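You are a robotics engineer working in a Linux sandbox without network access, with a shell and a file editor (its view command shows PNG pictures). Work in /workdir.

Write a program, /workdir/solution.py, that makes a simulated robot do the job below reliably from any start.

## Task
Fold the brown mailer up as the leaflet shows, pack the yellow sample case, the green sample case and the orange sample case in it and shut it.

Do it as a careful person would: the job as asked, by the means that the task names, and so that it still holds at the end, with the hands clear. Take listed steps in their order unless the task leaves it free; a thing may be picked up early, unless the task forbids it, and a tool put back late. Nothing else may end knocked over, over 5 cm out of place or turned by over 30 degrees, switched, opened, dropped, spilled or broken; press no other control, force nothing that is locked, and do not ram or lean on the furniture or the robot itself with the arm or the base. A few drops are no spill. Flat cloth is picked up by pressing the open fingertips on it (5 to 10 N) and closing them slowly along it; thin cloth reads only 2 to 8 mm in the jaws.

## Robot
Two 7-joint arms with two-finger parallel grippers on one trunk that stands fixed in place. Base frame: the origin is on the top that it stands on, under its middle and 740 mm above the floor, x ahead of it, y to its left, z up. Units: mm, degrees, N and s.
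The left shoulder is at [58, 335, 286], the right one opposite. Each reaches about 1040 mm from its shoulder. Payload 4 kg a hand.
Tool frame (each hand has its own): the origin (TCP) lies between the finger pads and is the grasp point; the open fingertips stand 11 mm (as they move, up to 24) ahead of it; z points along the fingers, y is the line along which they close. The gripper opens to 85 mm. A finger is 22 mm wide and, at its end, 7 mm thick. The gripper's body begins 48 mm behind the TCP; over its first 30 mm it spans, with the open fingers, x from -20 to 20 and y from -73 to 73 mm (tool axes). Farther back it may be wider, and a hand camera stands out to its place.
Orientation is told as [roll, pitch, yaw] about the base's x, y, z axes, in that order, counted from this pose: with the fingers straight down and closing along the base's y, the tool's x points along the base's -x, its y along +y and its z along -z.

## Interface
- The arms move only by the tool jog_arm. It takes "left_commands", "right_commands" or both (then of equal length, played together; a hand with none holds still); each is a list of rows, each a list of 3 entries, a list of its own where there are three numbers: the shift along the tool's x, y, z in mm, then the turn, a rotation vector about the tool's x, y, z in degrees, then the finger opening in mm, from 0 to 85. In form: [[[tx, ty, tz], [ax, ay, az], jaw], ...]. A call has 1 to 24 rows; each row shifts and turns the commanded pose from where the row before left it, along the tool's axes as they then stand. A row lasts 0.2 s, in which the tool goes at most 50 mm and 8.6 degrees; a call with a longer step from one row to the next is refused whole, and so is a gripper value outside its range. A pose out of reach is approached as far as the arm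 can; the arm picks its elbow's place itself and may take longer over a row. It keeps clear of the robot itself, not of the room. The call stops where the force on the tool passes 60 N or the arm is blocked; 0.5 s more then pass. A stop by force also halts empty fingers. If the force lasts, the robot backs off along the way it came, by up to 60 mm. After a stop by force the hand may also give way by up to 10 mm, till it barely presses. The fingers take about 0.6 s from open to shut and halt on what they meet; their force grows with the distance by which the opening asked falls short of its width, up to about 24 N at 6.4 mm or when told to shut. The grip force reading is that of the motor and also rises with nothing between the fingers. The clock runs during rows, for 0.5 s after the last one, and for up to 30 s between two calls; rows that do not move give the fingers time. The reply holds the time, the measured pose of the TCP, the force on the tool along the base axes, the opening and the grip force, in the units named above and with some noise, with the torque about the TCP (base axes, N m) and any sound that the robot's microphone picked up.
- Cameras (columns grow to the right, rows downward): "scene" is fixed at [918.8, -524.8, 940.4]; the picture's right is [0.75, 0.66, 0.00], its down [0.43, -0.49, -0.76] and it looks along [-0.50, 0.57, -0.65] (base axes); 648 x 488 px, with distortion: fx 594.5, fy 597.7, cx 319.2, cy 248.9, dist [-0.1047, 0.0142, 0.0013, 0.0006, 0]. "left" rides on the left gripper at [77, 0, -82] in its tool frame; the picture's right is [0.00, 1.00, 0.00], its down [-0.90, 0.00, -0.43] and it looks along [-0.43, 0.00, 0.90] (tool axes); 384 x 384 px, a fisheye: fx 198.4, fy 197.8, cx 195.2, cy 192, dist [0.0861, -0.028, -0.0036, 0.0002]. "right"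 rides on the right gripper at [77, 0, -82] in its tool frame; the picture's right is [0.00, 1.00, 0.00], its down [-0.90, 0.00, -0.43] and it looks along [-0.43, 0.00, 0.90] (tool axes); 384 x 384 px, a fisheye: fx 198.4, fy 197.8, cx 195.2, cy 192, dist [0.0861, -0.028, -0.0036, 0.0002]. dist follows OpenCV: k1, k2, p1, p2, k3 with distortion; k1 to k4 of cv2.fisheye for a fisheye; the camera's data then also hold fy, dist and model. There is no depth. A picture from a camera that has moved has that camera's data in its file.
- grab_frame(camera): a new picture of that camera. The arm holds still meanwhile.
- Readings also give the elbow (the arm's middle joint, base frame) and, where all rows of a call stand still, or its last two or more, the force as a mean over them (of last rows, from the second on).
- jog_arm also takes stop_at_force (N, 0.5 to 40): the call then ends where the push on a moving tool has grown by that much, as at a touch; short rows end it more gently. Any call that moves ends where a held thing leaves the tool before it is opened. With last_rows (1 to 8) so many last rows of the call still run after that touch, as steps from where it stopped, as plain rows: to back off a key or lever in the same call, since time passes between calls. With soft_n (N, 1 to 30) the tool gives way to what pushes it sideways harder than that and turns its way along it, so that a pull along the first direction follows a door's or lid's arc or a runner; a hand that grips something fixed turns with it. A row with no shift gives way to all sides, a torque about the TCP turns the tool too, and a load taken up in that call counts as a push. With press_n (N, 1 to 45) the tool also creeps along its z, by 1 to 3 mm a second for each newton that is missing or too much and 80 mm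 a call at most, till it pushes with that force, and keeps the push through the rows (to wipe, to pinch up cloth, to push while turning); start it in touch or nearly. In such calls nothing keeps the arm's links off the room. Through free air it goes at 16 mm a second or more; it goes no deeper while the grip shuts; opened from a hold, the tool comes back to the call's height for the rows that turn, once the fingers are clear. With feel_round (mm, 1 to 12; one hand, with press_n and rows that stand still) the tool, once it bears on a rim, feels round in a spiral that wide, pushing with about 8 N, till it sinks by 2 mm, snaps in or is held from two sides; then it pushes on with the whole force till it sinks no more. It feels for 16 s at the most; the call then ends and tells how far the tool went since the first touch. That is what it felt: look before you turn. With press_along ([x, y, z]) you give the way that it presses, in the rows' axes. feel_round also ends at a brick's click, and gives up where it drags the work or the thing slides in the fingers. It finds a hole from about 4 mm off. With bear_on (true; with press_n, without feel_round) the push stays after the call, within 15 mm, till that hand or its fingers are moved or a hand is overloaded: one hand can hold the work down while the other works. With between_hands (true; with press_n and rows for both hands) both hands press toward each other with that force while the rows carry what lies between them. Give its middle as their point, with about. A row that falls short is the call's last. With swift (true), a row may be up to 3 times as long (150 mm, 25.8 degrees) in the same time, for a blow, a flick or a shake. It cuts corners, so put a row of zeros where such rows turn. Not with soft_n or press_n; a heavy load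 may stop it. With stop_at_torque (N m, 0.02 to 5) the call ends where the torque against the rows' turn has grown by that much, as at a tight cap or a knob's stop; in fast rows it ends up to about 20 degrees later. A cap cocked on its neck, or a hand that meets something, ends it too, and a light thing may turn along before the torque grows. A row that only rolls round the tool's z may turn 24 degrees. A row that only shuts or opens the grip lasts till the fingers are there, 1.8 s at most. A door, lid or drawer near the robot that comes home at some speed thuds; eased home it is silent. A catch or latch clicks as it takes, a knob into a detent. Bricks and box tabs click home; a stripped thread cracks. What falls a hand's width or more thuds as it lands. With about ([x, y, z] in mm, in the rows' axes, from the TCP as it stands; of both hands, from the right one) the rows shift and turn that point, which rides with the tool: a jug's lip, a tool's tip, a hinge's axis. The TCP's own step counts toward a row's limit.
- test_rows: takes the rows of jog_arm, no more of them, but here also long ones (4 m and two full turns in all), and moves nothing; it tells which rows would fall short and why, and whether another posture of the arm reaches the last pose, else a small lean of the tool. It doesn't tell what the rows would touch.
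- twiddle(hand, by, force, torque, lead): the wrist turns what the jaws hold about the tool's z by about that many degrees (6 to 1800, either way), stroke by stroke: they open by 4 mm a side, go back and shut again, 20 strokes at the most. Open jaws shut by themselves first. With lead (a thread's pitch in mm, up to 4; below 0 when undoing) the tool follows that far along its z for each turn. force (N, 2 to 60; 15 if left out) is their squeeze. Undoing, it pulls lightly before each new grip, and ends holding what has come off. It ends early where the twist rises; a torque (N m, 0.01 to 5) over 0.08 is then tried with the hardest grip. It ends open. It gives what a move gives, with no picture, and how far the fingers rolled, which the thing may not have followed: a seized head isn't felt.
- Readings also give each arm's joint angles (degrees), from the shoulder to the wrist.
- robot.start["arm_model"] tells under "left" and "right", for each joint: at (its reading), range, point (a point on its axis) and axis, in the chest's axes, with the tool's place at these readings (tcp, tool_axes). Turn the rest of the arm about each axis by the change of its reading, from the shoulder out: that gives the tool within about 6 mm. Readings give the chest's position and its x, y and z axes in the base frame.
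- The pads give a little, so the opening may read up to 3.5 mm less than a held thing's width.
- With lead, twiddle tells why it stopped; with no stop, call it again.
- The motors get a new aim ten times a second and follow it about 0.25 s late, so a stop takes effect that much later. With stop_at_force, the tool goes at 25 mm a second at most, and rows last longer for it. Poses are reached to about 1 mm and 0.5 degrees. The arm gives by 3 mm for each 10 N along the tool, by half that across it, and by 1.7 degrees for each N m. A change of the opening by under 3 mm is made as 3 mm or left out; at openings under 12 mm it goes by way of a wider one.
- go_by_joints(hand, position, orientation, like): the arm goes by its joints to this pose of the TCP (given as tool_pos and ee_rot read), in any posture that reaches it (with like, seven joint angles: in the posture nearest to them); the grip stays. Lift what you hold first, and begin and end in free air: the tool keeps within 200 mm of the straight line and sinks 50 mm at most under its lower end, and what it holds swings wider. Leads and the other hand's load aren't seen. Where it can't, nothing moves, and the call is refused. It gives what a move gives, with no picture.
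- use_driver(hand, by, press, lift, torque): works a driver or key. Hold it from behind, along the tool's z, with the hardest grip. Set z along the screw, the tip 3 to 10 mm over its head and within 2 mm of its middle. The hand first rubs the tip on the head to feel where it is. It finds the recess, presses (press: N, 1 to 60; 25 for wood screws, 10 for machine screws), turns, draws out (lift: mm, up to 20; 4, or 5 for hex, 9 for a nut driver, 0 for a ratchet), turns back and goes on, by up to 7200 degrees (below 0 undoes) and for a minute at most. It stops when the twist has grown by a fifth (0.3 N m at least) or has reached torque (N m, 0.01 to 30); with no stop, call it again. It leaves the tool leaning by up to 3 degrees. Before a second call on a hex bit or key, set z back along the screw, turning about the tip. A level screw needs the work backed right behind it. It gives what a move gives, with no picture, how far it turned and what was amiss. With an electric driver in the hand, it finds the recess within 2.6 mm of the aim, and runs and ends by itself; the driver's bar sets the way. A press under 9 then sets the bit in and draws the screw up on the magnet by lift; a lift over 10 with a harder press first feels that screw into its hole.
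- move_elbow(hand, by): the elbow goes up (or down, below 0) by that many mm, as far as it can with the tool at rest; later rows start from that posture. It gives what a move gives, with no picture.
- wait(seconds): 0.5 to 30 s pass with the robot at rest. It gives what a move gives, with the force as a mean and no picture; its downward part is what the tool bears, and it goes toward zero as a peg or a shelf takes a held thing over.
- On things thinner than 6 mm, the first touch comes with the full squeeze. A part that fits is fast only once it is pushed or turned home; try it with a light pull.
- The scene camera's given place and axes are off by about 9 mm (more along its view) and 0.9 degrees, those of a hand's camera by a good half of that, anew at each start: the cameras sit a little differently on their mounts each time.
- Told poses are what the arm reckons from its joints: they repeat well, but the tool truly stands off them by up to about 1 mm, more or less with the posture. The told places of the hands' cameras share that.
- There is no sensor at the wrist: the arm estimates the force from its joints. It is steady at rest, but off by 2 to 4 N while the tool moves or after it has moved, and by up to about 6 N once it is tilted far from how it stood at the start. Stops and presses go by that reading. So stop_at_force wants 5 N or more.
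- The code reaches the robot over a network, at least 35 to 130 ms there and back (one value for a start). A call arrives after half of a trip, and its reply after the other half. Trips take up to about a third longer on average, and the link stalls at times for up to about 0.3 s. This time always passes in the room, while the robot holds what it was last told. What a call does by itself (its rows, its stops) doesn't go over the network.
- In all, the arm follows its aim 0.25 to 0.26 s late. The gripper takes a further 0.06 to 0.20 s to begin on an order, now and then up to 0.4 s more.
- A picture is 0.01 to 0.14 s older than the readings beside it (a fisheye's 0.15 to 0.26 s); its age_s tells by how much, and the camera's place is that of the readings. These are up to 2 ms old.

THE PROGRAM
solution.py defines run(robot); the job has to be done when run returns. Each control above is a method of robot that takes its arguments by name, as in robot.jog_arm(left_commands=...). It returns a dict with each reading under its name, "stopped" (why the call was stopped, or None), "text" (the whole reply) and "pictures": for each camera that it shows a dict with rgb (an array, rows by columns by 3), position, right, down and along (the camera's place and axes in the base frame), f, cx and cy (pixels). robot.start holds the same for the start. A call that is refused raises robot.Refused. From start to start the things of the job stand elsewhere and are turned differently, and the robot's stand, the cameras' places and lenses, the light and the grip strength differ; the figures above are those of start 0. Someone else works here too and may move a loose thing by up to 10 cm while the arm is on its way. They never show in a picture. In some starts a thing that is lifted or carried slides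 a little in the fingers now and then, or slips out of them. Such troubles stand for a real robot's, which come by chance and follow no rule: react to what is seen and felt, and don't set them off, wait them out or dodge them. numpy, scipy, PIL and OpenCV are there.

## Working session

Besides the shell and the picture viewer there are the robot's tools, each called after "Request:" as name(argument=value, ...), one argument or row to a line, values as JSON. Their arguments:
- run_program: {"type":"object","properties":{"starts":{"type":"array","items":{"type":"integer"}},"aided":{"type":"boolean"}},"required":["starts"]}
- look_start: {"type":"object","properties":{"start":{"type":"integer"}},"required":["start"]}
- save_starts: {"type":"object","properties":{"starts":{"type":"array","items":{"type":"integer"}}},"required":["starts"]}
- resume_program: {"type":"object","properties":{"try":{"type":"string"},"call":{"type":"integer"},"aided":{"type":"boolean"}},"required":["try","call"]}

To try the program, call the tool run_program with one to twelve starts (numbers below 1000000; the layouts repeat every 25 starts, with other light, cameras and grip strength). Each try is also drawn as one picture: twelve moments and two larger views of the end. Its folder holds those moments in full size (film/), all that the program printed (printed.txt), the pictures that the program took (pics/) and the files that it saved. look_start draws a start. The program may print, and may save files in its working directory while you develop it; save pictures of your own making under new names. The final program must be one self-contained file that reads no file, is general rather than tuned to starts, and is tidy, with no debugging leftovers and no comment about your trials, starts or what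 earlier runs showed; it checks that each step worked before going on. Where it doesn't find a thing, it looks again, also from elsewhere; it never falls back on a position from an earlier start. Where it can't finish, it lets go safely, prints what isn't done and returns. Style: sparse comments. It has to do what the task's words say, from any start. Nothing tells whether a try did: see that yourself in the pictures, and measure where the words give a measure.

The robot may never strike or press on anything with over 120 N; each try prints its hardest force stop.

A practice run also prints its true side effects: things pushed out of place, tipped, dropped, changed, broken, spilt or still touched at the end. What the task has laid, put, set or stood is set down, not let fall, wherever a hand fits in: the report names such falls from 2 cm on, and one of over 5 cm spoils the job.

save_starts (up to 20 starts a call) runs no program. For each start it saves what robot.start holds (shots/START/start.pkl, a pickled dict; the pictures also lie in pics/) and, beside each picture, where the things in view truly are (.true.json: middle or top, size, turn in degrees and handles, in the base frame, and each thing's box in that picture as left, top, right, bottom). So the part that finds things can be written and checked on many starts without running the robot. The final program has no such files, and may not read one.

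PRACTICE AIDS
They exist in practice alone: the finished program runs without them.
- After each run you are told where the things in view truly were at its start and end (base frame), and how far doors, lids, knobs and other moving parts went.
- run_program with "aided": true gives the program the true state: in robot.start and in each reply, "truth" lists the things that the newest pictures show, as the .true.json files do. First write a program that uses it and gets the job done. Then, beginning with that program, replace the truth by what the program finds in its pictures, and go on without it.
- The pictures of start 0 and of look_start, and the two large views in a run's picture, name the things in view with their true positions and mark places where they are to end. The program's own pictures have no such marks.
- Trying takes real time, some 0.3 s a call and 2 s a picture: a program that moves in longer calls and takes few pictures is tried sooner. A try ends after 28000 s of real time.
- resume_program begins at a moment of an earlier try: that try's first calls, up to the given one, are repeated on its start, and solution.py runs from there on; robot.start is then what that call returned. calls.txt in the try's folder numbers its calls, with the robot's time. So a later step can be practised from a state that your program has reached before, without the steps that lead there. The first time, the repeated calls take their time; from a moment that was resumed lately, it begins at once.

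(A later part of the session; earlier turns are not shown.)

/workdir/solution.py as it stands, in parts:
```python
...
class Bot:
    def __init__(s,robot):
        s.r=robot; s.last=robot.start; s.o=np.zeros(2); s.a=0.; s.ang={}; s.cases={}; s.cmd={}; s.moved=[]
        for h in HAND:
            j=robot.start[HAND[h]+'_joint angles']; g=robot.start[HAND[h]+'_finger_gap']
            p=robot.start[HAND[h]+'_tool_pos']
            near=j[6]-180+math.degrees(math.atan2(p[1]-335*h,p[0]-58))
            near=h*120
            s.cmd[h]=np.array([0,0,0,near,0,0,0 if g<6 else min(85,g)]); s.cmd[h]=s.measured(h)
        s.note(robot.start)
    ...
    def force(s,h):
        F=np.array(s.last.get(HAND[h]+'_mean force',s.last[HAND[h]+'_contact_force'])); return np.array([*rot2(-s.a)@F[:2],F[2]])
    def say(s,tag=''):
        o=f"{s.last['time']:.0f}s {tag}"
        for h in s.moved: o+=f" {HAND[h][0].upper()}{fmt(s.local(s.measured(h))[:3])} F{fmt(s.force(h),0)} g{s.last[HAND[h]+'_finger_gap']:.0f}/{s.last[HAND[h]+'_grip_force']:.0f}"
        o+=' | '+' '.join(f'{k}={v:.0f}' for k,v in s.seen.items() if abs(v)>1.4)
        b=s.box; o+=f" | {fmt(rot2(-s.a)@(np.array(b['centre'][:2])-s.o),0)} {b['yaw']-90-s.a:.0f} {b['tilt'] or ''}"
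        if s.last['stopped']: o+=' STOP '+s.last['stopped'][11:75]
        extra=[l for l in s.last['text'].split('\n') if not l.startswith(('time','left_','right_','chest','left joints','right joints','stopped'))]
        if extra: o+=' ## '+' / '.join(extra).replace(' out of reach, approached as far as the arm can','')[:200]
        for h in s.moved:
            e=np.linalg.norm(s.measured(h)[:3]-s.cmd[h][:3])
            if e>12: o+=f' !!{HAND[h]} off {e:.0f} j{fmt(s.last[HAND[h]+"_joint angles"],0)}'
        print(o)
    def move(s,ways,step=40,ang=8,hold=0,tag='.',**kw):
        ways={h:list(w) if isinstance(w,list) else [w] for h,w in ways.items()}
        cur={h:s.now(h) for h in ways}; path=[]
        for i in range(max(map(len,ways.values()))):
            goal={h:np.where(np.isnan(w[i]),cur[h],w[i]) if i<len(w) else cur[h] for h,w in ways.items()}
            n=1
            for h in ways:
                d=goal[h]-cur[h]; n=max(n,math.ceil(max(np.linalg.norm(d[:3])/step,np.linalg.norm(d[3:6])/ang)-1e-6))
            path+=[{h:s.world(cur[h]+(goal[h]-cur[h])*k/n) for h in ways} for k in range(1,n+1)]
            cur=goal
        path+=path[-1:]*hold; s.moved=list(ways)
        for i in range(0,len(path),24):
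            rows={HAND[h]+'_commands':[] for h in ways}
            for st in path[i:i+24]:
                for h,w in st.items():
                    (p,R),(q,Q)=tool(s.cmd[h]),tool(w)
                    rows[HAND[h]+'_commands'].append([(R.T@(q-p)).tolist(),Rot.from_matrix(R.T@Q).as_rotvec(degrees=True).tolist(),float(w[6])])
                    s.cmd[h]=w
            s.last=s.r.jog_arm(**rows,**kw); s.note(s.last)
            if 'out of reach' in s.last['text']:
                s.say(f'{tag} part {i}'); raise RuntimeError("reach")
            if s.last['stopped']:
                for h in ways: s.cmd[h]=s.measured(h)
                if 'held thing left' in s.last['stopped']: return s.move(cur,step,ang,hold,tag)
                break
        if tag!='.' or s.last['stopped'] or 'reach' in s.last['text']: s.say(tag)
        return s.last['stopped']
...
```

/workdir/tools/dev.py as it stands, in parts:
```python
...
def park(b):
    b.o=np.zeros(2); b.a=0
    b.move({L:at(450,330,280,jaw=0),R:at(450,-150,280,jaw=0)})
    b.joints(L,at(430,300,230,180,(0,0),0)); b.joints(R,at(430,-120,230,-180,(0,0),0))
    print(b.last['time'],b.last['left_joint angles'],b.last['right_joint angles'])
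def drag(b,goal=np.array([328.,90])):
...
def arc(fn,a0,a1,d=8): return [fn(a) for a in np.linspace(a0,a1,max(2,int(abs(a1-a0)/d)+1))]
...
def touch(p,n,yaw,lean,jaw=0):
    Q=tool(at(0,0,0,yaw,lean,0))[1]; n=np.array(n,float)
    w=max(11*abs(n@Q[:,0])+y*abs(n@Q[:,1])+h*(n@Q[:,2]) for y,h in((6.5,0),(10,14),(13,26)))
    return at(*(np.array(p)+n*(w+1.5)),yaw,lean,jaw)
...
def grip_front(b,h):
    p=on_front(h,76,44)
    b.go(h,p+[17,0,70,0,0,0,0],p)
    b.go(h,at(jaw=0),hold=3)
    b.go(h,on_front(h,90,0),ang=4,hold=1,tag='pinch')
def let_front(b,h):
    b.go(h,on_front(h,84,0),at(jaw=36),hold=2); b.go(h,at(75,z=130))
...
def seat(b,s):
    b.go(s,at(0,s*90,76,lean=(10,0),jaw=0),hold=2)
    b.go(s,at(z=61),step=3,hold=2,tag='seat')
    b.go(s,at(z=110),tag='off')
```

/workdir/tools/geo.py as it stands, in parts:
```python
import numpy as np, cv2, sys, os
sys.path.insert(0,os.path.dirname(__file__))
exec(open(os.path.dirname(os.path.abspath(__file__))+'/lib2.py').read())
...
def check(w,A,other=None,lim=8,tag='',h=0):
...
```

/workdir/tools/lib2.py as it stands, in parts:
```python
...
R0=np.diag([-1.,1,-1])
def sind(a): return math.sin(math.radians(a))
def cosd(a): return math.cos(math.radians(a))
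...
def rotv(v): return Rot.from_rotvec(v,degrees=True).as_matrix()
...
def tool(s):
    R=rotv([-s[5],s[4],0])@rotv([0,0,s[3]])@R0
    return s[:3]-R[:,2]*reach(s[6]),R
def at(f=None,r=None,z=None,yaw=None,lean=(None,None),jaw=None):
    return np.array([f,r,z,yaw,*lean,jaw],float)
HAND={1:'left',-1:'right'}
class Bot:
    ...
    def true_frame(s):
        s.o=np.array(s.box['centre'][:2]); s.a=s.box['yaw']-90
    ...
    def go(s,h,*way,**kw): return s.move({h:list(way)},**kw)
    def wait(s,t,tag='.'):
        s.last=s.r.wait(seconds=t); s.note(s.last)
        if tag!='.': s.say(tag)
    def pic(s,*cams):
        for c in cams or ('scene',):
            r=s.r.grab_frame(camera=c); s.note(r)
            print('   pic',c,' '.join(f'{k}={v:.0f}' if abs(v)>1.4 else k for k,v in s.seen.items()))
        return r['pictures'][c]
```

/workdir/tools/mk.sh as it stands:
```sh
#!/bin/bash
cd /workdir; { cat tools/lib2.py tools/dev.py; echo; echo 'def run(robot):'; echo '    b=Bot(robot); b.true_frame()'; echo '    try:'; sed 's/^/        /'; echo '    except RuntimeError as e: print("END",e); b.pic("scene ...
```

View /workdir/view/a.png

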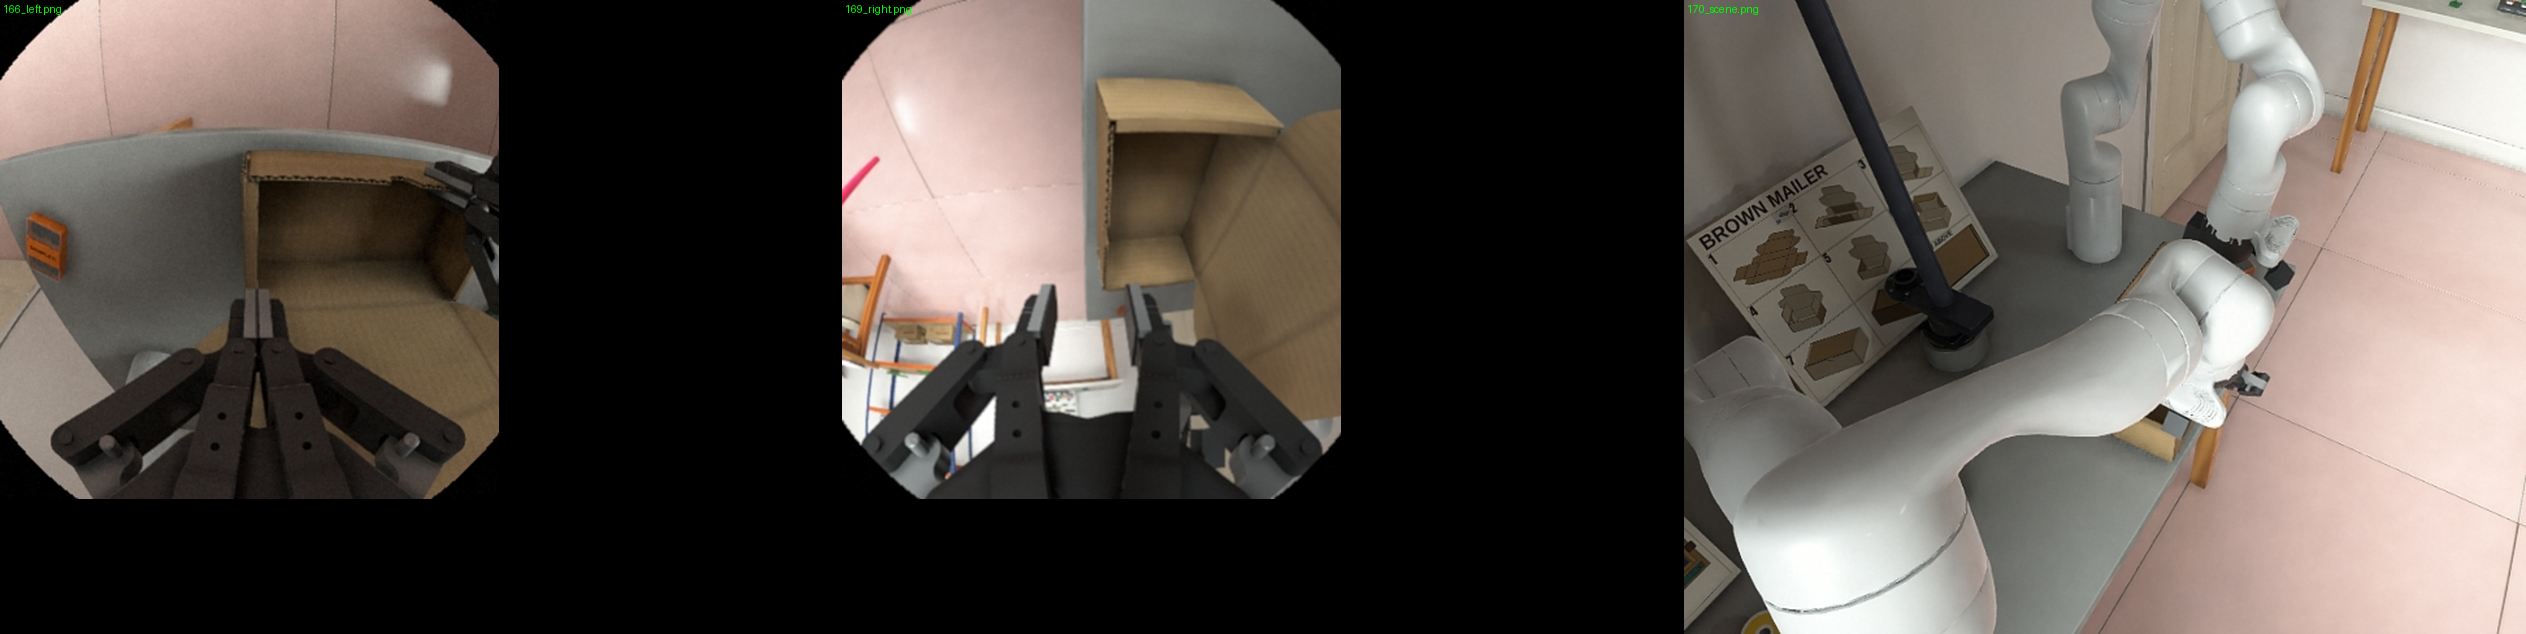

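```bash
cd /workdir; sed -i "s/b.go(s,at(0,s\*90,76,lean=(10,0),jaw=0),hold=2)/b.go(s,at(0,s*94,76,lean=(10,0),jaw=0),hold=2)/" tools/dev.py
cat >> tools/dev.py <<'E'
def turned(w,about,v):
    M=rotv(v); Q=M@tool(w)[1]; up=-Q[:,2]; n=max(np.hypot(*up[:2]),1e-9); lean=up[:2]/n*math.degrees(math.atan2(n,up[2]))
    Y=rotv([lean[1],-lean[0],0])@Q@R0
    yaw=w[3]+(math.degrees(math.atan2(Y[1,0],Y[0,0]))-w[3]+180)%360-180
    return at(*(M@(w[:3]-about)+about),yaw,lean,w[6])
def wing_pose(s,a):
    lean=(np.interp(a,[0,90,150],[-15,8,24]),s*np.interp(a,[0,45,110,160],[8,36,36,12])); d=38
    return touch((-54+d*sind(a)+np.interp(a,[0,90,170],[4,0,-4]),s*(87+d*cosd(a)),104),(-cosd(a),s*sind(a),0),s*180,lean)
def wing(b,s,top=165):
    fn=lambda a:wing_pose(s,a); p=fn(0); p[0]-=20
    b.go(s,at(0,s*225,150,s*180,(0,s*8),0),at(p[0],s*215,p[2],lean=p[4:6]),p,tag='behind')
    b.go(s,*arc(fn,0,60),step=10,tag=60)
    b.go(s,*arc(fn,60,top),step=10,hold=22,tag=top)
    b.go(s,*arc(fn,top,75),at(0,s*150,115),step=15,tag='rel')
def flap_pose(a,jaw=0): return turned(at(-54,58,209,FY,(0,75),jaw),np.array([-54,0,169.5]),[0,a,0])
FY=90
def flap(b,top=100):
    p=flap_pose(0,44)
    b.go(L,at(-10,190,200,180,(0,30)),p+[0,70,19,0,0,0,0],p,tag='on flap')
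    b.go(L,at(jaw=0),hold=3,tag='clamp')
    b.go(L,*arc(flap_pose,0,50),tag=50)
    b.go(L,*arc(flap_pose,50,top),hold=3,tag=top)
    b.go(L,*arc(flap_pose,top,58),at(jaw=26),hold=2,tag='open')
    p=flap_pose(58,26); b.go(L,p+[*(-70*tool(p)[1][:,2]),0,0,0,0],tag='out')
def tuck_pose(l,r=0,yaw=270):
    t=np.interp(l,[5,25,42,52],[60,85,100,111]); lean=np.interp(l,[45,66],[0,8])
    e=np.array([sind(l),cosd(l)]); g=np.array([sind(l+t),cosd(l+t)]); y=np.array([cosd(lean),-sind(lean)])
    pad=np.array([-54,64.5])+105*e+38*g+1.5*np.array([-g[1],g[0]])
    n=np.array([-e[1],e[0]]); jaw=np.clip((1.5-(pad-[-54,64.5])@n)/-(y@n),40,85)
    f,z=pad-y*jaw/2
    return at(f,r,z,yaw,(lean,0),jaw)
def shut(b,h=L):
    fn=lambda l:tuck_pose(l,0,h*270); p=fn(5)
    b.go(h,at(20,h*150,250,h*270,(0,h*10),p[6]),p+[0,0,40,0,0,0,0],tag='over')
    for a0,a1 in((5,25),(25,42),(42,54),(54,66)): b.go(h,*arc(fn,a0,a1,3),step=8,tag=a1)
    b.pic(HAND[-h])
    b.go(h,at(30,0,64.5+1.6+(30-42+54)*math.tan(math.radians(22)),lean=(0,0),jaw=84),step=5,tag='opened')
    b.go(h,at(55,0,76),step=4,tag='down')
    b.go(h,at(z=64),step=4,hold=20,tag='shut')
    b.go(h,at(z=130),tag='off')
E
cat > /tmp/t.py <<'E'
exec(open('/workdir/tools/geo.py').read().replace('__file__',"'/workdir/tools/geo.py'"))
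exec(open('/workdir/tools/dev.py').read())
A=dict(F=90,B=90,L=0,**{c+k:90 for c in 'lr' for k in ('fe','be','o','t','i')})
s=-1
hold=at(54,-35*s,40,-270*s,(0,-30*s),3)
for a in range(0,171,24): check(wing_pose(s,a),{**A,'lw':a},hold,tag=a,h=s)
A.update(lw=92,rw=92); hold[[1,3,5]]*=-1
for a in range(0,101,25): check(flap_pose(a,3),{**A,'T':a},hold,tag=a,h=1)
for l in (5,15,25,35,45,55,66): check(tuck_pose(l),{**A,'L':l,'T':np.interp(l,[5,25,42,52],[60,85,100,111])},tag=l,h=1)
E
python3 /tmp/t.py
```

```text
0 (-62 -125 104 -180 -15 -8 0) L:lk- 5, T:lk- 4, lw:tip- -3
24 (-48 -127 104 -180 -9 -23 0) lw:tip- -2
48 (-32 -122 104 -180 -3 -36 0) REACH 262, lw:tip- -1
72 (-20 -108 104 -180 3 -36 0) lw:tip- -0
96 (-16 -90 104 -180 10 -36 0) lw:tip- -0
120 (-17 -77 104 -180 16 -31 0) lw:tip- -0
144 (-24 -64 104 -180 22 -20 0) lw:tip- -1
168 (-38 -52 104 -180 24 -12 0) L:tip+ 4, T:box 7, lw:tip- -3
0 (-54 58 209 90 -0 75 3) REACH 255, T:pad+ -0
25 (-37 58 205 109 9 76 3) T:pad+ -0
50 (-24 58 195 129 16 79 3) T:tip+ -0
75 (-16 58 180 151 22 83 3) T:tip- -0
100 (-15 58 163 175 24 90 3) T:pad- -0, rw:fin- -4
5 (-31 0 187 270 0 0 40) T:tip+ -2
15 (-9 0 169 270 0 0 40) L:tip- 2, T:tip+ -0
25 (5 0 148 270 0 0 43) L:tip- 0, T:tip+ 0
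35 (13 0 128 270 0 0 48) L:tip- 0, T:tip+ 0
45 (14 0 107 270 0 0 55) L:tip- 0, T:tip+ 0
55 (13 0 90 270 4 0 60) L:tip- 0, T:tip+ 0
66 (10 0 74 270 8 0 71) F:tip+ 2, L:tip- 0, T:tip+ 0
```

```bash
cd /workdir; sed -i "s/s\*np.interp(a,\[0,45,110,160\],\[8,36,36,12\])/s*np.interp(a,[0,45,110,160],[18,34,34,12])/; s/at(-54,58,209,FY/at(-54,61,211,FY/; s/def flap(b,top=100)/def flap(b,top=96)/" tools/dev.py
tools/mk.sh <<'E'
b.cmd[R][3]=-270
b.go(R,at(40,-200,170,-180,(0,-10),0))
grip_front(b,L); b.true_frame()
wing(b,R)
let_front(b,L); b.go(L,at(40,200,170,180,(0,10),0))
b.go(R,at(40,-130,150))
grip_front(b,R); b.true_frame()
wing(b,L)
flap(b)
let_front(b,R); b.go(R,at(60,-190,120,-270,(0,-40)))
b.pic('right'); b.true_frame()
shut(b)
for k in range(3): b.wait(10,'wait')
b.pic('right','left')
E
```

```text
(no output)
```

Request:
resume_program(
  try="039_start7",
  call=128,
  aided=true,
)

```text
start 7: the program ran to its end; ended at 330 s after 6 calls; force stops 0; side effects: mailer front is still touched; picture: runs/040_start7/film.png
truly, at the start (base frame, mm): brown mailer middle [239.0, 94.0, 2.0], turned 90.0 degrees; yellow sample case middle [79.0, -123.0, 9.0], turned 1.0 degrees; brown mailer inside top [235.0, 94.0, 3.0], turned 90.0 degrees; green sample case middle [149.0, -209.0, 9.0], turned 148.0 degrees; orange sample case middle [297.0, 413.0, 9.0], turned 151.0 degrees; brown mailer left front ear middle [323.0, -25.0, 2.0], turned to -0.0 degrees (shut 90.0, open 0.0); brown mailer front wall middle [324.0, 94.0, 2.0], turned to 0.0 degrees (shut 90.0, open 0.0); brown mailer left outer wall middle [239.0, -36.0, 2.0], turned to -0.0 degrees (shut 90.0, open 0.0); brown mailer left wall top middle [239.0, -71.0, 2.0],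 turned to 0.0 degrees (shut 90.0, open 0.0); brown mailer left inner wall middle [239.0, -105.0, 2.0], turned to 0.0 degrees (shut 90.0, open 0.0); brown mailer right front ear middle [323.0, 213.0, 2.0], turned to -0.0 degrees (shut 90.0, open 0.0); brown mailer left back ear middle [155.0, -25.0, 2.0], turned to 0.0 degrees (shut 90.0, open 0.0); brown mailer right inner wall middle [239.0, 293.0, 2.0], turned to 0.0 degrees (shut 90.0, open 0.0); brown mailer back wall middle [153.0, 94.0, 2.0], turned to -0.0 degrees (shut 90.0, open 0.0); brown mailer right wall top middle [239.0, 259.0, 2.0], turned to 0.0 degrees (shut 90.0, open 0.0); brown mailer right outer wall middle [239.0, 224.0, 2.0], turned to -0.0 degrees (shut 90.0, open 0.0)
truly, at the end (base frame, mm): brown mailer middle [333.0, 86.0, 2.0], turned 92.0 degrees; yellow sample case middle [79.0, -123.0, 9.0], turned 1.0 degrees; brown mailer inside top [329.0, 86.0, 3.0], turned 92.0 degrees; green sample case middle [149.0, -209.0, 9.0], turned 148.0 degrees; orange sample case middle [297.0, 413.0, 9.0], turned 151.0 degrees; brown mailer front wall middle [387.0, 88.0, 33.0], turned to 90.1 degrees (shut 90.0, open 0.0); brown mailer right front ear middle [360.0, 182.0, 32.0], turned to 89.6 degrees (shut 90.0, open 0.0); brown mailer right wall top middle [330.0, 181.0, 65.0], turned to 84.4 degrees (shut 90.0, open 0.0); brown mailer right inner wall middle [330.0, 178.0, 34.0], turned to 94.9 degrees (shut 90.0, open 0.0); brown mailer right outer wall middle [330.0, 185.0, 33.0], turned to 89.6 degrees (shut 90.0, open 0.0); brown mailer right back ear middle [300.0, 180.0, 32.0], turned to 89.5 degrees (shut 90.0, open 0.0); brown mailer left lid wing middle [283.0, -26.0, 117.0], turned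 to 0.7 degrees (shut 90.0, open 0.0); brown mailer back wall middle [279.0, 85.0, 33.0], turned to 90.0 degrees (shut 90.0, open 0.0); brown mailer lid middle [280.0, 85.0, 117.0], turned to 1.3 degrees (shut 90.0, open 0.0); brown mailer right lid wing middle [277.0, 195.0, 117.0], turned to 0.1 degrees (shut 90.0, open 0.0); brown mailer left inner wall middle [335.0, -5.0, 35.0], turned to 98.3 degrees (shut 90.0, open 0.0)
truly, parts that move: brown mailer left front ear turns from 90 (shut) to 0 (open) degrees: -0 at the start, -0 to 89.5 on the way, 89.5 at the end; brown mailer front wall turns from 90 (shut) to 0 (open) degrees: 0 at the start, 0 to 90.1 on the way, 90.1 at the end; brown mailer left outer wall turns from 90 (shut) to 0 (open) degrees: -0 at the start, -0 to 89.7 on the way, 89.6 at the end; brown mailer left wall top turns from 90 (shut) to 0 (open) degrees: 0 at the start, 0 to 80.9 on the way, 80.9 at the end; brown mailer left inner wall turns from 90 (shut) to 0 (open) degrees: 0 at the start, 0 to 101.7 on the way, 98.3 at the end; brown mailer right front ear turns from 90 (shut) to 0 (open) degrees: -0 at the start, -0 to 97.5 on the way, 89.6 at the end; brown mailer left back ear turns from 90 (shut) to 0 (open) degrees: 0 at the start, 0 to 89.5 on the way, 89.5 at the end; brown mailer right inner wall turns from 90 (shut) to 0 (open) degrees: 0 at the start, 0 to 108.4 on the way, 94.9 at the end
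327s pinch L(54.0 35.0 39.4) F(-1 0 -2) g3/16 | F=90 rfe=90 rt=84 ri=95 ro=90 rbe=90 B=90 lfe=90 li=98 lt=81 | (-0 -1) 0 
330s behind part 0 R(-62.7 -216.9 113.6) F(-1 -0 0) g0/16 | F=90 rfe=90 rt=84 ri=95 ro=90 rbe=90 B=90 lfe=90 li=98 lt=81 | (0 0) 0  ## right hand: row 5 (row 5: joint 4 at its end (1 is at the shoulder); short by 23.0 mm and 4.0 degrees) !!right off 94 j(-30 36 -91 145 -106 -37 65)
END reach
   pic scene F=90 rfe=90 rt=84 ri=95 ro=90 rbe=90 lw B=90 L rw lfe=90
```

```bash
cd /workdir; python3 - <<'E'
s=open('tools/dev.py').read()
i=s.index("def wing_pose"); j=s.index("def flap_pose")
s=s[:i]+'''def wing_pose(s,a):
    lean=(np.interp(a,[0,60,150],[16,22,26]),s*np.interp(a,[20,70,120,160],[54,44,30,10])); d=38
    return touch((-54+d*sind(a)+np.interp(a,[0,90,170],[4,0,-4]),s*(87+d*cosd(a)),106),(-cosd(a),s*sind(a),0),s*np.interp(a,[60,140],[270,180]),lean)
def wing(b,s,top=165):
    fn=lambda a:wing_pose(s,a); p=fn(0); p[0]-=16
    b.go(s,at(0,s*190,150,s*270,(16,s*35),0),at(p[0],s*175,120,lean=p[4:6]),p,tag='behind')
    b.go(s,*arc(fn,0,60),step=10,tag=60)
    b.go(s,*arc(fn,60,top),step=10,hold=22,tag=top)
    b.go(s,*arc(fn,top,75),at(0,s*150,115),step=15,tag='rel')
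'''+s[j:]
open('tools/dev.py','w').write(s)
E
cat > /tmp/t.py <<'E'
exec(open('/workdir/tools/geo.py').read().replace('__file__',"'/workdir/tools/geo.py'"))
exec(open('/workdir/tools/dev.py').read())
A=dict(F=90,B=90,L=0,**{c+k:90 for c in 'lr' for k in ('fe','be','o','t','i')})
s=-1
hold=at(54,-35*s,40,-270*s,(0,-30*s),3)
for a in range(0,171,15): check(wing_pose(s,a),{**A,'lw':a},hold,tag=a,h=s)
E
python3 /tmp/t.py
cat > tools/dry.py <<'E'
import sys,numpy as np
from scipy.spatial.transform import Rotation as Rot
src=open('/workdir/solution.py').read(); G={}; exec(src,G)
R0=np.diag([-1.,1,-1]); cx,cy=map(float,sys.argv[1:3]) if len(sys.argv)>2 else (330,90)
class Fake:
    Refused=Exception
    def __init__(s):
        s.P={'left':np.array([400.,300,200]),'right':np.array([400.,-120,200])}; s.Q={h:np.diag([1.,-1,-1]) for h in s.P}; s.g={h:0 for h in s.P}; s.t=0; s.start=s.rep()
    def rep(s):
        r=dict(time=s.t,stopped=None,text='',pictures=dict(left=0,right=0,scene=0),truth=[dict(name='brown mailer',centre=[cx,cy,2],yaw=90,tilt=0)])
        for h in s.P: r.update({h+'_tool_pos':s.P[h],h+'_ee_rot':Rot.from_matrix(s.Q[h]@R0).as_euler('xyz',degrees=True),h+'_finger_gap':s.g[h],h+'_grip_force':0,h+'_contact_force':[0,0,0],h+'_joint angles':[0]*7})
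        return r
    def jog_arm(s,**k):
        for h in s.P:
            ds=[]
            for t,a,g in k.get(h+'_commands',[]):
                if np.linalg.norm(t)>50 or np.linalg.norm(a)>8.6: W('step',h,t,a)
                s.P[h]=s.P[h]+s.Q[h]@t; s.Q[h]=s.Q[h]@Rot.from_rotvec(a,degrees=True).as_matrix(); s.g[h]=g
                ds.append(np.linalg.norm(s.P[h]-s.Q[h][:,2]*309.5-[58,335 if h=='left' else -335,286]))
            if ds and(min(ds)<256 or max(ds)>720): W(h,f'{min(ds):.0f} {max(ds):.0f} row {np.argmin(ds)}/{len(ds)}')
        s.t+=.5+.2*max(len(v) for n,v in k.items() if 'commands' in n); return s.rep()
    def go_by_joints(s,hand,position,orientation,like):
        s.P[hand]=np.array(position); s.Q[hand]=Rot.from_euler('xyz',orientation,degrees=True).as_matrix()@R0; return s.rep()
    def wait(s,seconds): s.t+=seconds; return s.rep()
    def grab_frame(s,camera): return s.rep()
def W(*a):
    f=sys._getframe(); n=[]
    while f:
        if f.f_globals is G and f.f_code.co_name not in('move','go'): n.append(f'{f.f_code.co_name}:{f.f_lineno}')
        f=f.f_back
    print(*a,n[:2])
G['print']=lambda *a,**k:None
r=Fake(); G['run'](r); print('time',r.t)
E
tools/mk.sh <<'E'
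b.go(R,at(0,-190,150,-200,(10,-25),0))
wing(b,R)
let_front(b,L); b.go(L,at(40,200,170,180,(0,10),0))
b.go(R,at(40,-130,150))
grip_front(b,R); b.true_frame()
wing(b,L)
flap(b)
let_front(b,R); b.go(R,at(60,-190,120,-270,(0,-40)))
b.pic('right'); b.true_frame()
shut(b)
for k in range(3): b.wait(10,'wait')
b.pic('right','left')
E
python3 tools/dry.py 333 86; tail -3 runs/040_start7/calls.txt
```

```text
0 (-72 -125 106 -270 16 -54 0) lw:fin- -4
15 (-58 -128 106 -270 18 -54 0) lw:fin- -0
30 (-45 -127 106 -270 19 -52 0) lw:pad- -1
45 (-34 -123 106 -270 20 -49 0) lw:tip- -1
60 (-26 -117 106 -270 22 -46 0) lw:tip- -0
75 (-20 -108 106 -253 23 -43 0) lw:tip- 0
90 (-16 -98 106 -236 23 -38 0) lw:tip- 0
105 (-15 -88 106 -219 24 -34 0) lw:tip- -0
120 (-17 -78 106 -202 25 -30 0) lw:tip- -0
135 (-21 -69 106 -186 25 -22 0) lw:tip- -1
150 (-27 -60 106 -180 26 -15 0) lw:tip- -2
165 (-36 -53 106 -180 26 -10 0) L:tip+ 6, lw:tip- -3
time 131.0
132 327.1 s jog_arm
133 329.6 s jog_arm
134 329.7 s grab_frame
```

Request:
resume_program(
  try="040_start7",
  call=132,
  aided=true,
)

```text
start 7: the program ran to its end; ended at 462 s after 45 calls; force stops 0; side effects: none; picture: runs/041_start7/film.png
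truly, at the start (base frame, mm): brown mailer middle [239.0, 94.0, 2.0], turned 90.0 degrees; yellow sample case middle [79.0, -123.0, 9.0], turned 1.0 degrees; brown mailer inside top [235.0, 94.0, 3.0], turned 90.0 degrees; green sample case middle [149.0, -209.0, 9.0], turned 148.0 degrees; orange sample case middle [297.0, 413.0, 9.0], turned 151.0 degrees; brown mailer left front ear middle [323.0, -25.0, 2.0], turned to -0.0 degrees (shut 90.0, open 0.0); brown mailer front wall middle [324.0, 94.0, 2.0], turned to 0.0 degrees (shut 90.0, open 0.0); brown mailer left outer wall middle [239.0, -36.0, 2.0], turned to -0.0 degrees (shut 90.0, open 0.0); brown mailer left wall top middle [239.0, -71.0, 2.0], turned to 0.0 degrees (shut 90.0, open 0.0); brown mailer left inner wall middle [239.0, -105.0, 2.0], turned to 0.0 degrees (shut 90.0, open 0.0); brown mailer right front ear middle [323.0, 213.0, 2.0], turned to -0.0 degrees (shut 90.0, open 0.0); brown mailer left back ear middle [155.0, -25.0, 2.0], turned to 0.0 degrees (shut 90.0, open 0.0); brown mailer right inner wall middle [239.0, 293.0, 2.0], turned to 0.0 degrees (shut 90.0, open 0.0); brown mailer back wall middle [153.0, 94.0, 2.0], turned to -0.0 degrees (shut 90.0, open 0.0); brown mailer right wall top middle [239.0, 259.0, 2.0], turned to 0.0 degrees (shut 90.0, open 0.0); brown mailer right outer wall middle [239.0, 224.0, 2.0], turned to -0.0 degrees (shut 90.0, open 0.0)
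truly, at the end (base frame, mm): brown mailer middle [238.0, 76.0, 2.0], turned 93.0 degrees; yellow sample case middle [79.0, -123.0, 9.0], turned 1.0 degrees; brown mailer inside top [234.0, 76.0, 3.0], turned 93.0 degrees; green sample case middle [149.0, -209.0, 9.0], turned 148.0 degrees; orange sample case middle [297.0, 413.0, 9.0], turned 151.0 degrees; brown mailer tuck flap middle [284.0, 78.0, 141.0], turned to 50.6 degrees (shut 90.0, open 0.0); brown mailer front wall middle [292.0, 79.0, 33.0], turned to 89.6 degrees (shut 90.0, open 0.0); brown mailer lid middle [221.0, 75.0, 103.0], turned to 41.1 degrees (shut 90.0, open 0.0); brown mailer left lid wing middle [242.0, -11.0, 88.0], turned to 89.8 degrees (shut 90.0, open 0.0); brown mailer right lid wing middle [234.0, 163.0, 88.0], turned to 89.3 degrees (shut 90.0, open 0.0); brown mailer left wall top middle [243.0, -19.0, 65.0], turned to 81.2 degrees (shut 90.0, open 0.0); brown mailer right wall top middle [234.0, 171.0, 65.0], turned to 84.4 degrees (shut 90.0, open 0.0); brown mailer left inner wall middle [242.0, -15.0, 35.0], turned to 98.1 degrees (shut 90.0, open 0.0); brown mailer right inner wall middle [234.0, 167.0, 34.0], turned to 94.9 degrees (shut 90.0, open 0.0); brown mailer left outer wall middle [243.0, -22.0, 33.0], turned to 89.6 degrees (shut 90.0, open 0.0); brown mailer right outer wall middle [234.0, 174.0, 33.0], turned to 89.6 degrees (shut 90.0, open 0.0)
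truly, parts that move: brown mailer left front ear turns from 90 (shut) to 0 (open) degrees: -0 at the start, -0 to -0 on the way, -0 at the end; brown mailer front wall turns from 90 (shut) to 0 (open) degrees: 0 at the start, 0 to 91.2 on the way, 89.6 at the end; brown mailer left outer wall turns from 90 (shut) to 0 (open) degrees: -0 at the start, -0 to 89.6 on the way, 89.6 at the end; brown mailer left wall top turns from 90 (shut) to 0 (open) degrees: 0 at the start, 0 to 81.2 on the way, 81.2 at the end; brown mailer left inner wall turns from 90 (shut) to 0 (open) degrees: 0 at the start, 0 to 98.4 on the way, 98.1 at the end; brown mailer right front ear turns from 90 (shut) to 0 (open) degrees: -0 at the start, -0 to -0 on the way, -0 at the end; brown mailer left back ear turns from 90 (shut) to 0 (open) degrees: 0 at the start, 0 to 0 on the way, 0 at the end; brown mailer right inner wall turns from 90 (shut) to 0 (open) degrees: 0 at the start, 0 to 94.9 on the way, 94.9 at the end
 g44/0 | F=89 lt=81 li=98 lo=90 rw=90 lw=92 B=88 L=-3 ri=95 rt=84 | (0 0) 0 1
390s clamp L(-56.0 59.5 212.7) F(-6 5 -0) g3/15 | F=89 lt=81 li=98 lo=90 T=5 rw=89 lw=90 B=88 L=-2 ri=95 rt=84 | (2 -0) -2 1
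392s 50 L(-23.4 60.5 198.4) F(-3 3 1) g3/15 | F=89 lt=81 li=98 lo=90 rw=89 T=52 lw=89 B=87 rt=84 ri=95 | (1 1) -2 1
395s 96 L(-13.8 60.1 166.6) F(-3 4 0) g3/15 | rw=89 F=90 lt=81 li=98 lo=90 T=98 rt=84 lw=89 B=87 ri=95 | (1 1) -2 1
399s open L(-18.9 59.8 192.8) F(-2 -0 -1) g26/0 | F=90 lt=81 li=98 rw=89 lo=90 T=55 lw=90 B=88 L=-2 rt=84 ri=95 | (0 1) 0 
400s out L(-3.9 127.8 202.7) F(-1 2 -1) g26/0 | F=90 lt=81 li=98 lo=90 rw=89 lw=90 B=88 L=-2 ri=95 rt=84 ro=90 | (0 0) 0 1
   pic right rw=89 lt=81 lw=90 rt=84 lo=90 T=50 li=98 ro=90 ri=95 L F=90
410s over L(-30.3 -1.5 228.4) F(-1 0 -2) g41/0 | T=50 lt=81 lw=90 lo=90 rw=89 li=98 rt=84 B=89 F=90 ri=95 | (0 0) 0 
414s 25 L(6.4 -1.4 151.9) F(1 -1 4) g42/2 | T=38 L=57 F=90 lw=90 rw=89 lt=81 rt=84 li=98 lo=90 ri=95 ro=90 | (-6 0) 0 26
417s 42 L(14.2 -0.3 114.7) F(1 -1 -1) g53/0 | T=47 L=60 F=90 lw=90 rw=89 lt=81 rt=84 li=98 ri=95 lo=90 ro=90 | (-63 1) 0 
419s 54 L(13.3 -0.7 94.3) F(0 -2 -1) g60/0 | T=47 F=90 L=70 lw=90 rw=89 lt=81 rt=84 li=98 ri=95 lo=90 ro=90 | (-76 2) -1 
420s 66 L(10.7 -1.0 76.1) F(1 -1 -2) g72/0 | T=47 F=90 L=76 lw=90 rw=89 lt=81 rt=84 li=98 ri=95 lo=90 ro=90 B=91 | (-90 2) 0 
   pic right T=47 F=90 L=76 lw=90 rw=89 lt=81 rt=84 li=98 ri=95 lo=90 ro=90 B=91
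422s opened L(30.1 -1.1 84.8) F(0 1 -2) g85/0 | T=51 F=90 L=68 lw=90 rw=89 lt=81 rt=84 li=98 ri=95 lo=90 ro=90 B=91 | (-93 1) 0 
424s down L(55.0 -0.2 77.6) F(-2 -1 -2) g85/0 | T=55 F=90 L=62 lw=90 rw=89 lt=81 rt=84 li=98 ri=95 lo=90 ro=90 B=91 | (-93 1) 0 2
429s shut L(55.1 -0.6 65.7) F(0 0 -3) g85/0 | T=57 F=90 L=52 lw=90 rw=89 lt=81 rt=84 li=98 ri=95 lo=90 ro=90 B=91 | (-97 1) 0 
430s off L(55.3 -0.8 132.0) F(1 -2 -2) g85/0 | T=51 F=90 L=41 lw=90 rw=89 lt=81 rt=84 li=98 ri=95 lo=90 ro=90 B=91 | (-98 1) 0 
441s wait L(55.2 -0.8 131.6) F(0 -2 -2) g84/0 | T=51 F=90 L=41 lw=90 rw=89 lt=81 rt=84 li=98 ri=95 lo=90 ro=90 B=91 | (-98 1) 0 
451s wait L(55.2 -0.8 131.6) F(1 -2 -2) g84/0 | T=51 F=90 L=41 lw=90 rw=89 lt=81 rt=84 li=98 ri=95 lo=90 ro=90 B=91 | (-98 1) 0 
462s wait L(55.2 -0.8 131.6) F(1 -2 -2) g84/0 | T=51 F=90 L=41 lw=90 rw=89 lt=81 rt=84 li=98 ri=95 lo=90 ro=90 B=91 | (-98 1) 0 
   pic right T=51 F=90 L=41 lw=90 rw=89 lt=81 rt=84 li=98 ri=95 lo=90 ro=90 B=91
   pic left T=51 F=90 L=41 lw=90 rw=89 lt=81 rt=84 li=98 ri=95 lo=90 ro=90
```

```bash
cd /workdir; head -16 runs/041_start7/printed.txt | cut -c1-130; tail -22 runs/041_start7/calls.txt | tr '\n' ';'
```

```text
332s behind R(-87.6 -125.5 106.4) F(-2 -0 1) g0/16 | F=90 rt=84 ri=95 ro=90 lt=81 B=90 lo=90 li=98 | (0 0) 0 
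334s 60 R(-26.4 -116.8 106.6) F(-3 -1 -0) g0/15 | lw=48 F=91 lt=81 rt=84 ri=95 ro=90 lo=90 li=98 B=91 L=5 | (-0 -1) 1 2
344s 165 R(-35.7 -53.5 107.0) F(1 -1 0) g0/17 | lw=160 F=90 L=-2 rt=84 ri=95 lt=81 ro=90 li=98 lo=90 B=89 | (-1 1) -1 
350s rel R(0.7 -150.0 115.6) F(-1 0 1) g0/16 | F=90 rt=84 ri=95 ro=90 lw=94 lt=81 lo=90 B=89 li=98 | (-1 0) 0 
361s pinch R(53.9 -34.8 41.5) F(-1 1 1) g3/16 | F=89 lt=81 li=98 lo=90 lw=94 B=88 L=-2 ri=95 rt=84 ro=90 | (-0 -2) 0 1
365s behind L(-88.0 123.7 106.7) F(1 2 0) g0/14 | F=89 lt=81 li=98 lo=90 rt=84 lw=94 B=88 ro=90 ri=95 L=-2 | (-1 0) 0 1
367s 60 L(-25.8 115.7 107.0) F(-2 4 -0) g0/14 | rw=65 F=89 rt=84 lt=81 li=98 lo=90 ro=90 ri=95 lw=94 B=88 L=-3 | (0 1) -1 1
377s 165 L(-35.4 52.8 106.8) F(3 1 -3) g0/15 | rw=154 F=89 L=-4 lt=81 rt=84 li=98 lo=90 ri=95 ro=90 B=88 | (-1 -1) 1 1
382s rel L(-0.1 149.4 116.1) F(1 -1 -3) g0/14 | F=89 lt=81 li=98 lo=90 rw=90 rt=84 lw=93 ro=90 B=88 ri=95 L=-3 | (-1 0) 0 1
389s on flap L(-53.7 59.1 212.4) F(0 3 -1) g44/0 | F=89 lt=81 li=98 lo=90 rw=90 lw=92 B=88 L=-3 ri=95 rt=84 | (0 0) 0 1
390s clamp L(-56.0 59.5 212.7) F(-6 5 -0) g3/15 | F=89 lt=81 li=98 lo=90 T=5 rw=89 lw=90 B=88 L=-2 ri=95 rt=84 | (2 -0) -2 1
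392s 50 L(-23.4 60.5 198.4) F(-3 3 1) g3/15 | F=89 lt=81 li=98 lo=90 rw=89 T=52 lw=89 B=87 rt=84 ri=95 | (1 1) -2 1
395s 96 L(-13.8 60.1 166.6) F(-3 4 0) g3/15 | rw=89 F=90 lt=81 li=98 lo=90 T=98 rt=84 lw=89 B=87 ri=95 | (1 1) -2 1
399s open L(-18.9 59.8 192.8) F(-2 -0 -1) g26/0 | F=90 lt=81 li=98 rw=89 lo=90 T=55 lw=90 B=88 L=-2 rt=84 ri=95 | (0 1) 0 
400s out L(-3.9 127.8 202.7) F(-1 2 -1) g26/0 | F=90 lt=81 li=98 lo=90 rw=89 lw=90 B=88 L=-2 ri=95 rt=84 ro=90 | (0 0) 0 1
   pic right rw=89 lt=81 lw=90 rt=84 lo=90 T=50 li=98 ro=90 ri=95 L F=90
156 398.6 s jog_arm;157 399.6 s jog_arm;158 401.0 s jog_arm;159 402.2 s jog_arm;160 403.6 s jog_arm;161 403.6 s grab_frame;162 409.3 s jog_arm;163 410.0 s jog_arm;164 414.4 s jog_arm;165 416.7 s jog_arm;166 418.8 s jog_arm;167 420.4 s jog_arm;168 420.4 s grab_frame;169 421.9 s jog_arm;170 423.9 s jog_arm;171 429.0 s jog_arm;172 430.1 s jog_arm;173 440.7 s wait;174 451.2 s wait;175 461.7 s wait;176 461.8 s grab_frame;177 461.8 s grab_frame;
```

View /workdir/runs/041_start7/film.png

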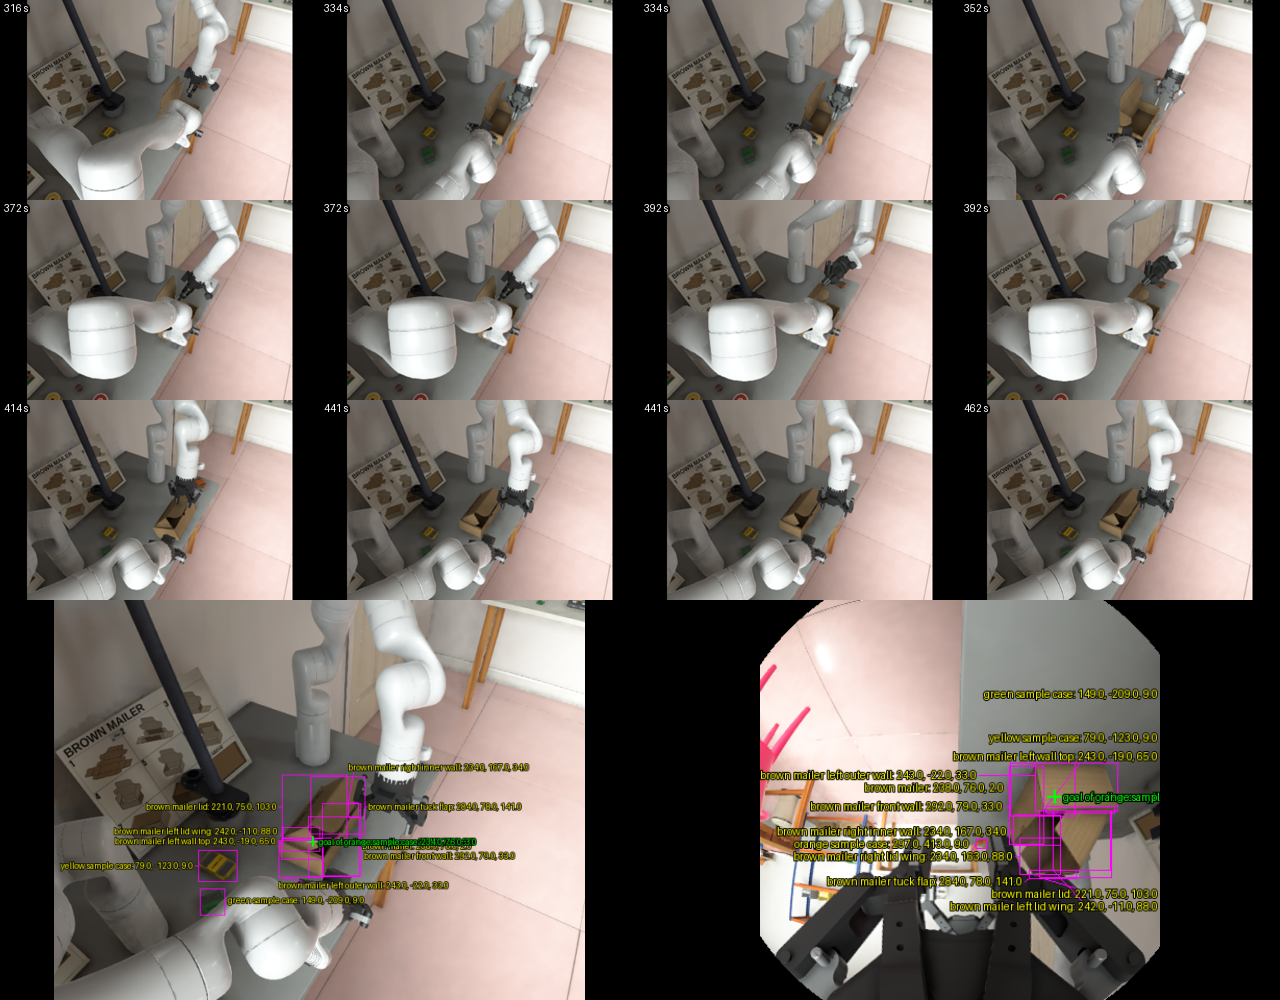

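```bash
cd /workdir; python3 - <<'E'
s=open('tools/dev.py').read()
s=s.replace("t=np.interp(l,[5,25,42,52],[60,85,100,111])","t=np.interp(l,[-2,5,25,42,52],[48,68,82,100,111])")
s=s.replace("pad=np.array([-54,64.5])+105*e+38*g","pad=np.array([-54,64.5])+105*e+np.interp(l,[0,40],[32,38])*g")
s=s.replace("p=fn(5)\n    b.go(h,at(20,h*150,250,h*270,(0,h*10),p[6]),p+[0,0,40,0,0,0,0],tag='over')\n    for a0,a1 in((5,25)","p=fn(-2)\n    b.go(h,at(20,h*150,250,h*270,(0,h*10),p[6]),p+[0,0,40,0,0,0,0],tag='over')\n    for a0,a1 in((-2,8),(8,25)")
s+='''def backstop(b,h=R):
    b.go(h,at(20,h*170,220,h*180,(0,0),0),at(20,h*170,250,h*60),at(-120,h*120,200,0,(-15,0)),at(-95,0,120,0,(-30,0),60),at(z=52),tag='behind')
    b.go(h,at(-64),step=5,tag='backstop')
'''
open('tools/dev.py','w').write(s)
E
tools/mk.sh <<'E'
b.cmd[R][3]=-270
b.go(L,at(0,200,220,200,(0,30)))
backstop(b); b.true_frame(); b.pic('scene')
shut(b)
b.go(R,at(-100),at(z=150))
for k in range(3): b.wait(10,'wait')
b.pic('right','left')
E
python3 tools/dry.py 333 86
```

```text
right 183 459 row 16/17 ['backstop:288', 'run:296']
right 166 180 row 6/7 ['backstop:289', 'run:296']
right 186 232 row 0/4 ['run:298']
time 67.1
```

Request:
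resume_program(
  try="041_start7",
  call=161,
  aided=true,
)

```text
start 7: the program ran to its end; ended at 413 s after 4 calls; force stops 0; side effects: none; picture: runs/042_start7/film.png
truly, at the start (base frame, mm): brown mailer middle [239.0, 94.0, 2.0], turned 90.0 degrees; yellow sample case middle [79.0, -123.0, 9.0], turned 1.0 degrees; brown mailer inside top [235.0, 94.0, 3.0], turned 90.0 degrees; green sample case middle [149.0, -209.0, 9.0], turned 148.0 degrees; orange sample case middle [297.0, 413.0, 9.0], turned 151.0 degrees; brown mailer left front ear middle [323.0, -25.0, 2.0], turned to -0.0 degrees (shut 90.0, open 0.0); brown mailer front wall middle [324.0, 94.0, 2.0], turned to 0.0 degrees (shut 90.0, open 0.0); brown mailer left outer wall middle [239.0, -36.0, 2.0], turned to -0.0 degrees (shut 90.0, open 0.0); brown mailer left wall top middle [239.0, -71.0, 2.0], turned to 0.0 degrees (shut 90.0, open 0.0); brown mailer left inner wall middle [239.0, -105.0, 2.0], turned to 0.0 degrees (shut 90.0, open 0.0); brown mailer right front ear middle [323.0, 213.0, 2.0], turned to -0.0 degrees (shut 90.0, open 0.0); brown mailer left back ear middle [155.0, -25.0, 2.0], turned to 0.0 degrees (shut 90.0, open 0.0); brown mailer right inner wall middle [239.0, 293.0, 2.0], turned to 0.0 degrees (shut 90.0, open 0.0); brown mailer back wall middle [153.0, 94.0, 2.0], turned to -0.0 degrees (shut 90.0, open 0.0); brown mailer right wall top middle [239.0, 259.0, 2.0], turned to 0.0 degrees (shut 90.0, open 0.0); brown mailer right outer wall middle [239.0, 224.0, 2.0], turned to -0.0 degrees (shut 90.0, open 0.0)
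truly, at the end (base frame, mm): brown mailer middle [336.0, 80.0, 2.0], turned 93.0 degrees; yellow sample case middle [79.0, -123.0, 9.0], turned 1.0 degrees; brown mailer inside top [332.0, 80.0, 3.0], turned 93.0 degrees; green sample case middle [149.0, -209.0, 9.0], turned 148.0 degrees; orange sample case middle [297.0, 413.0, 9.0], turned 151.0 degrees; brown mailer left lid wing middle [307.0, -9.0, 118.0], turned to 89.8 degrees (shut 90.0, open 0.0); brown mailer right lid wing middle [297.0, 165.0, 118.0], turned to 89.4 degrees (shut 90.0, open 0.0); brown mailer tuck flap middle [298.0, 78.0, 188.0], turned to 50.3 degrees (shut 90.0, open 0.0); brown mailer right wall top middle [330.0, 175.0, 65.0], turned to 84.4 degrees (shut 90.0, open 0.0); brown mailer left wall top middle [341.0, -15.0, 65.0], turned to 81.2 degrees (shut 90.0, open 0.0); brown mailer right outer wall middle [330.0, 178.0, 33.0], turned to 89.6 degrees (shut 90.0, open 0.0); brown mailer lid middle [279.0, 77.0, 117.0], turned to -1.2 degrees (shut 90.0, open 0.0); brown mailer right inner wall middle [330.0, 171.0, 34.0], turned to 94.9 degrees (shut 90.0, open 0.0); brown mailer right front ear middle [361.0, 177.0, 32.0], turned to 89.5 degrees (shut 90.0, open 0.0); brown mailer left outer wall middle [341.0, -18.0, 33.0], turned to 89.6 degrees (shut 90.0, open 0.0); brown mailer left inner wall middle [341.0, -11.0, 35.0], turned to 98.1 degrees (shut 90.0, open 0.0)
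truly, parts that move: brown mailer left front ear turns from 90 (shut) to 0 (open) degrees: -0 at the start, -0 to -0 on the way, -0 at the end; brown mailer front wall turns from 90 (shut) to 0 (open) degrees: 0 at the start, 0 to 91.2 on the way, 89.5 at the end; brown mailer left outer wall turns from 90 (shut) to 0 (open) degrees: -0 at the start, -0 to 89.6 on the way, 89.6 at the end; brown mailer left wall top turns from 90 (shut) to 0 (open) degrees: 0 at the start, 0 to 81.2 on the way, 81.2 at the end; brown mailer left inner wall turns from 90 (shut) to 0 (open) degrees: 0 at the start, 0 to 98.4 on the way, 98.1 at the end; brown mailer right front ear turns from 90 (shut) to 0 (open) degrees: -0 at the start, -0 to 89.5 on the way, 89.5 at the end; brown mailer left back ear turns from 90 (shut) to 0 (open) degrees: 0 at the start, 0 to 0 on the way, 0 at the end; brown mailer right inner wall turns from 90 (shut) to 0 (open) degrees: 0 at the start, 0 to 94.9 on the way, 94.9 at the end
413s behind part 24 R(14.3 -169.3 248.2) F(0 -0 1) g0/16 | lw=90 rw=89 T=50 rt=84 lt=81 ro=90 ri=95 lo=90 li=98 F=90 | (0 0) 0  ## right hand: row 3 (row 3: joint 6, 7 at its end (1 is at the shoulder); short by 2.0 mm and 8.0 degrees) !!right off 281 j(-0 71 -123 99 -116 -117 175)
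END reach
   pic scene lw=90 rw=89 T=50 rt=84 lt=81 ro=90 L ri=95 lo=90 li=98 F=90
```

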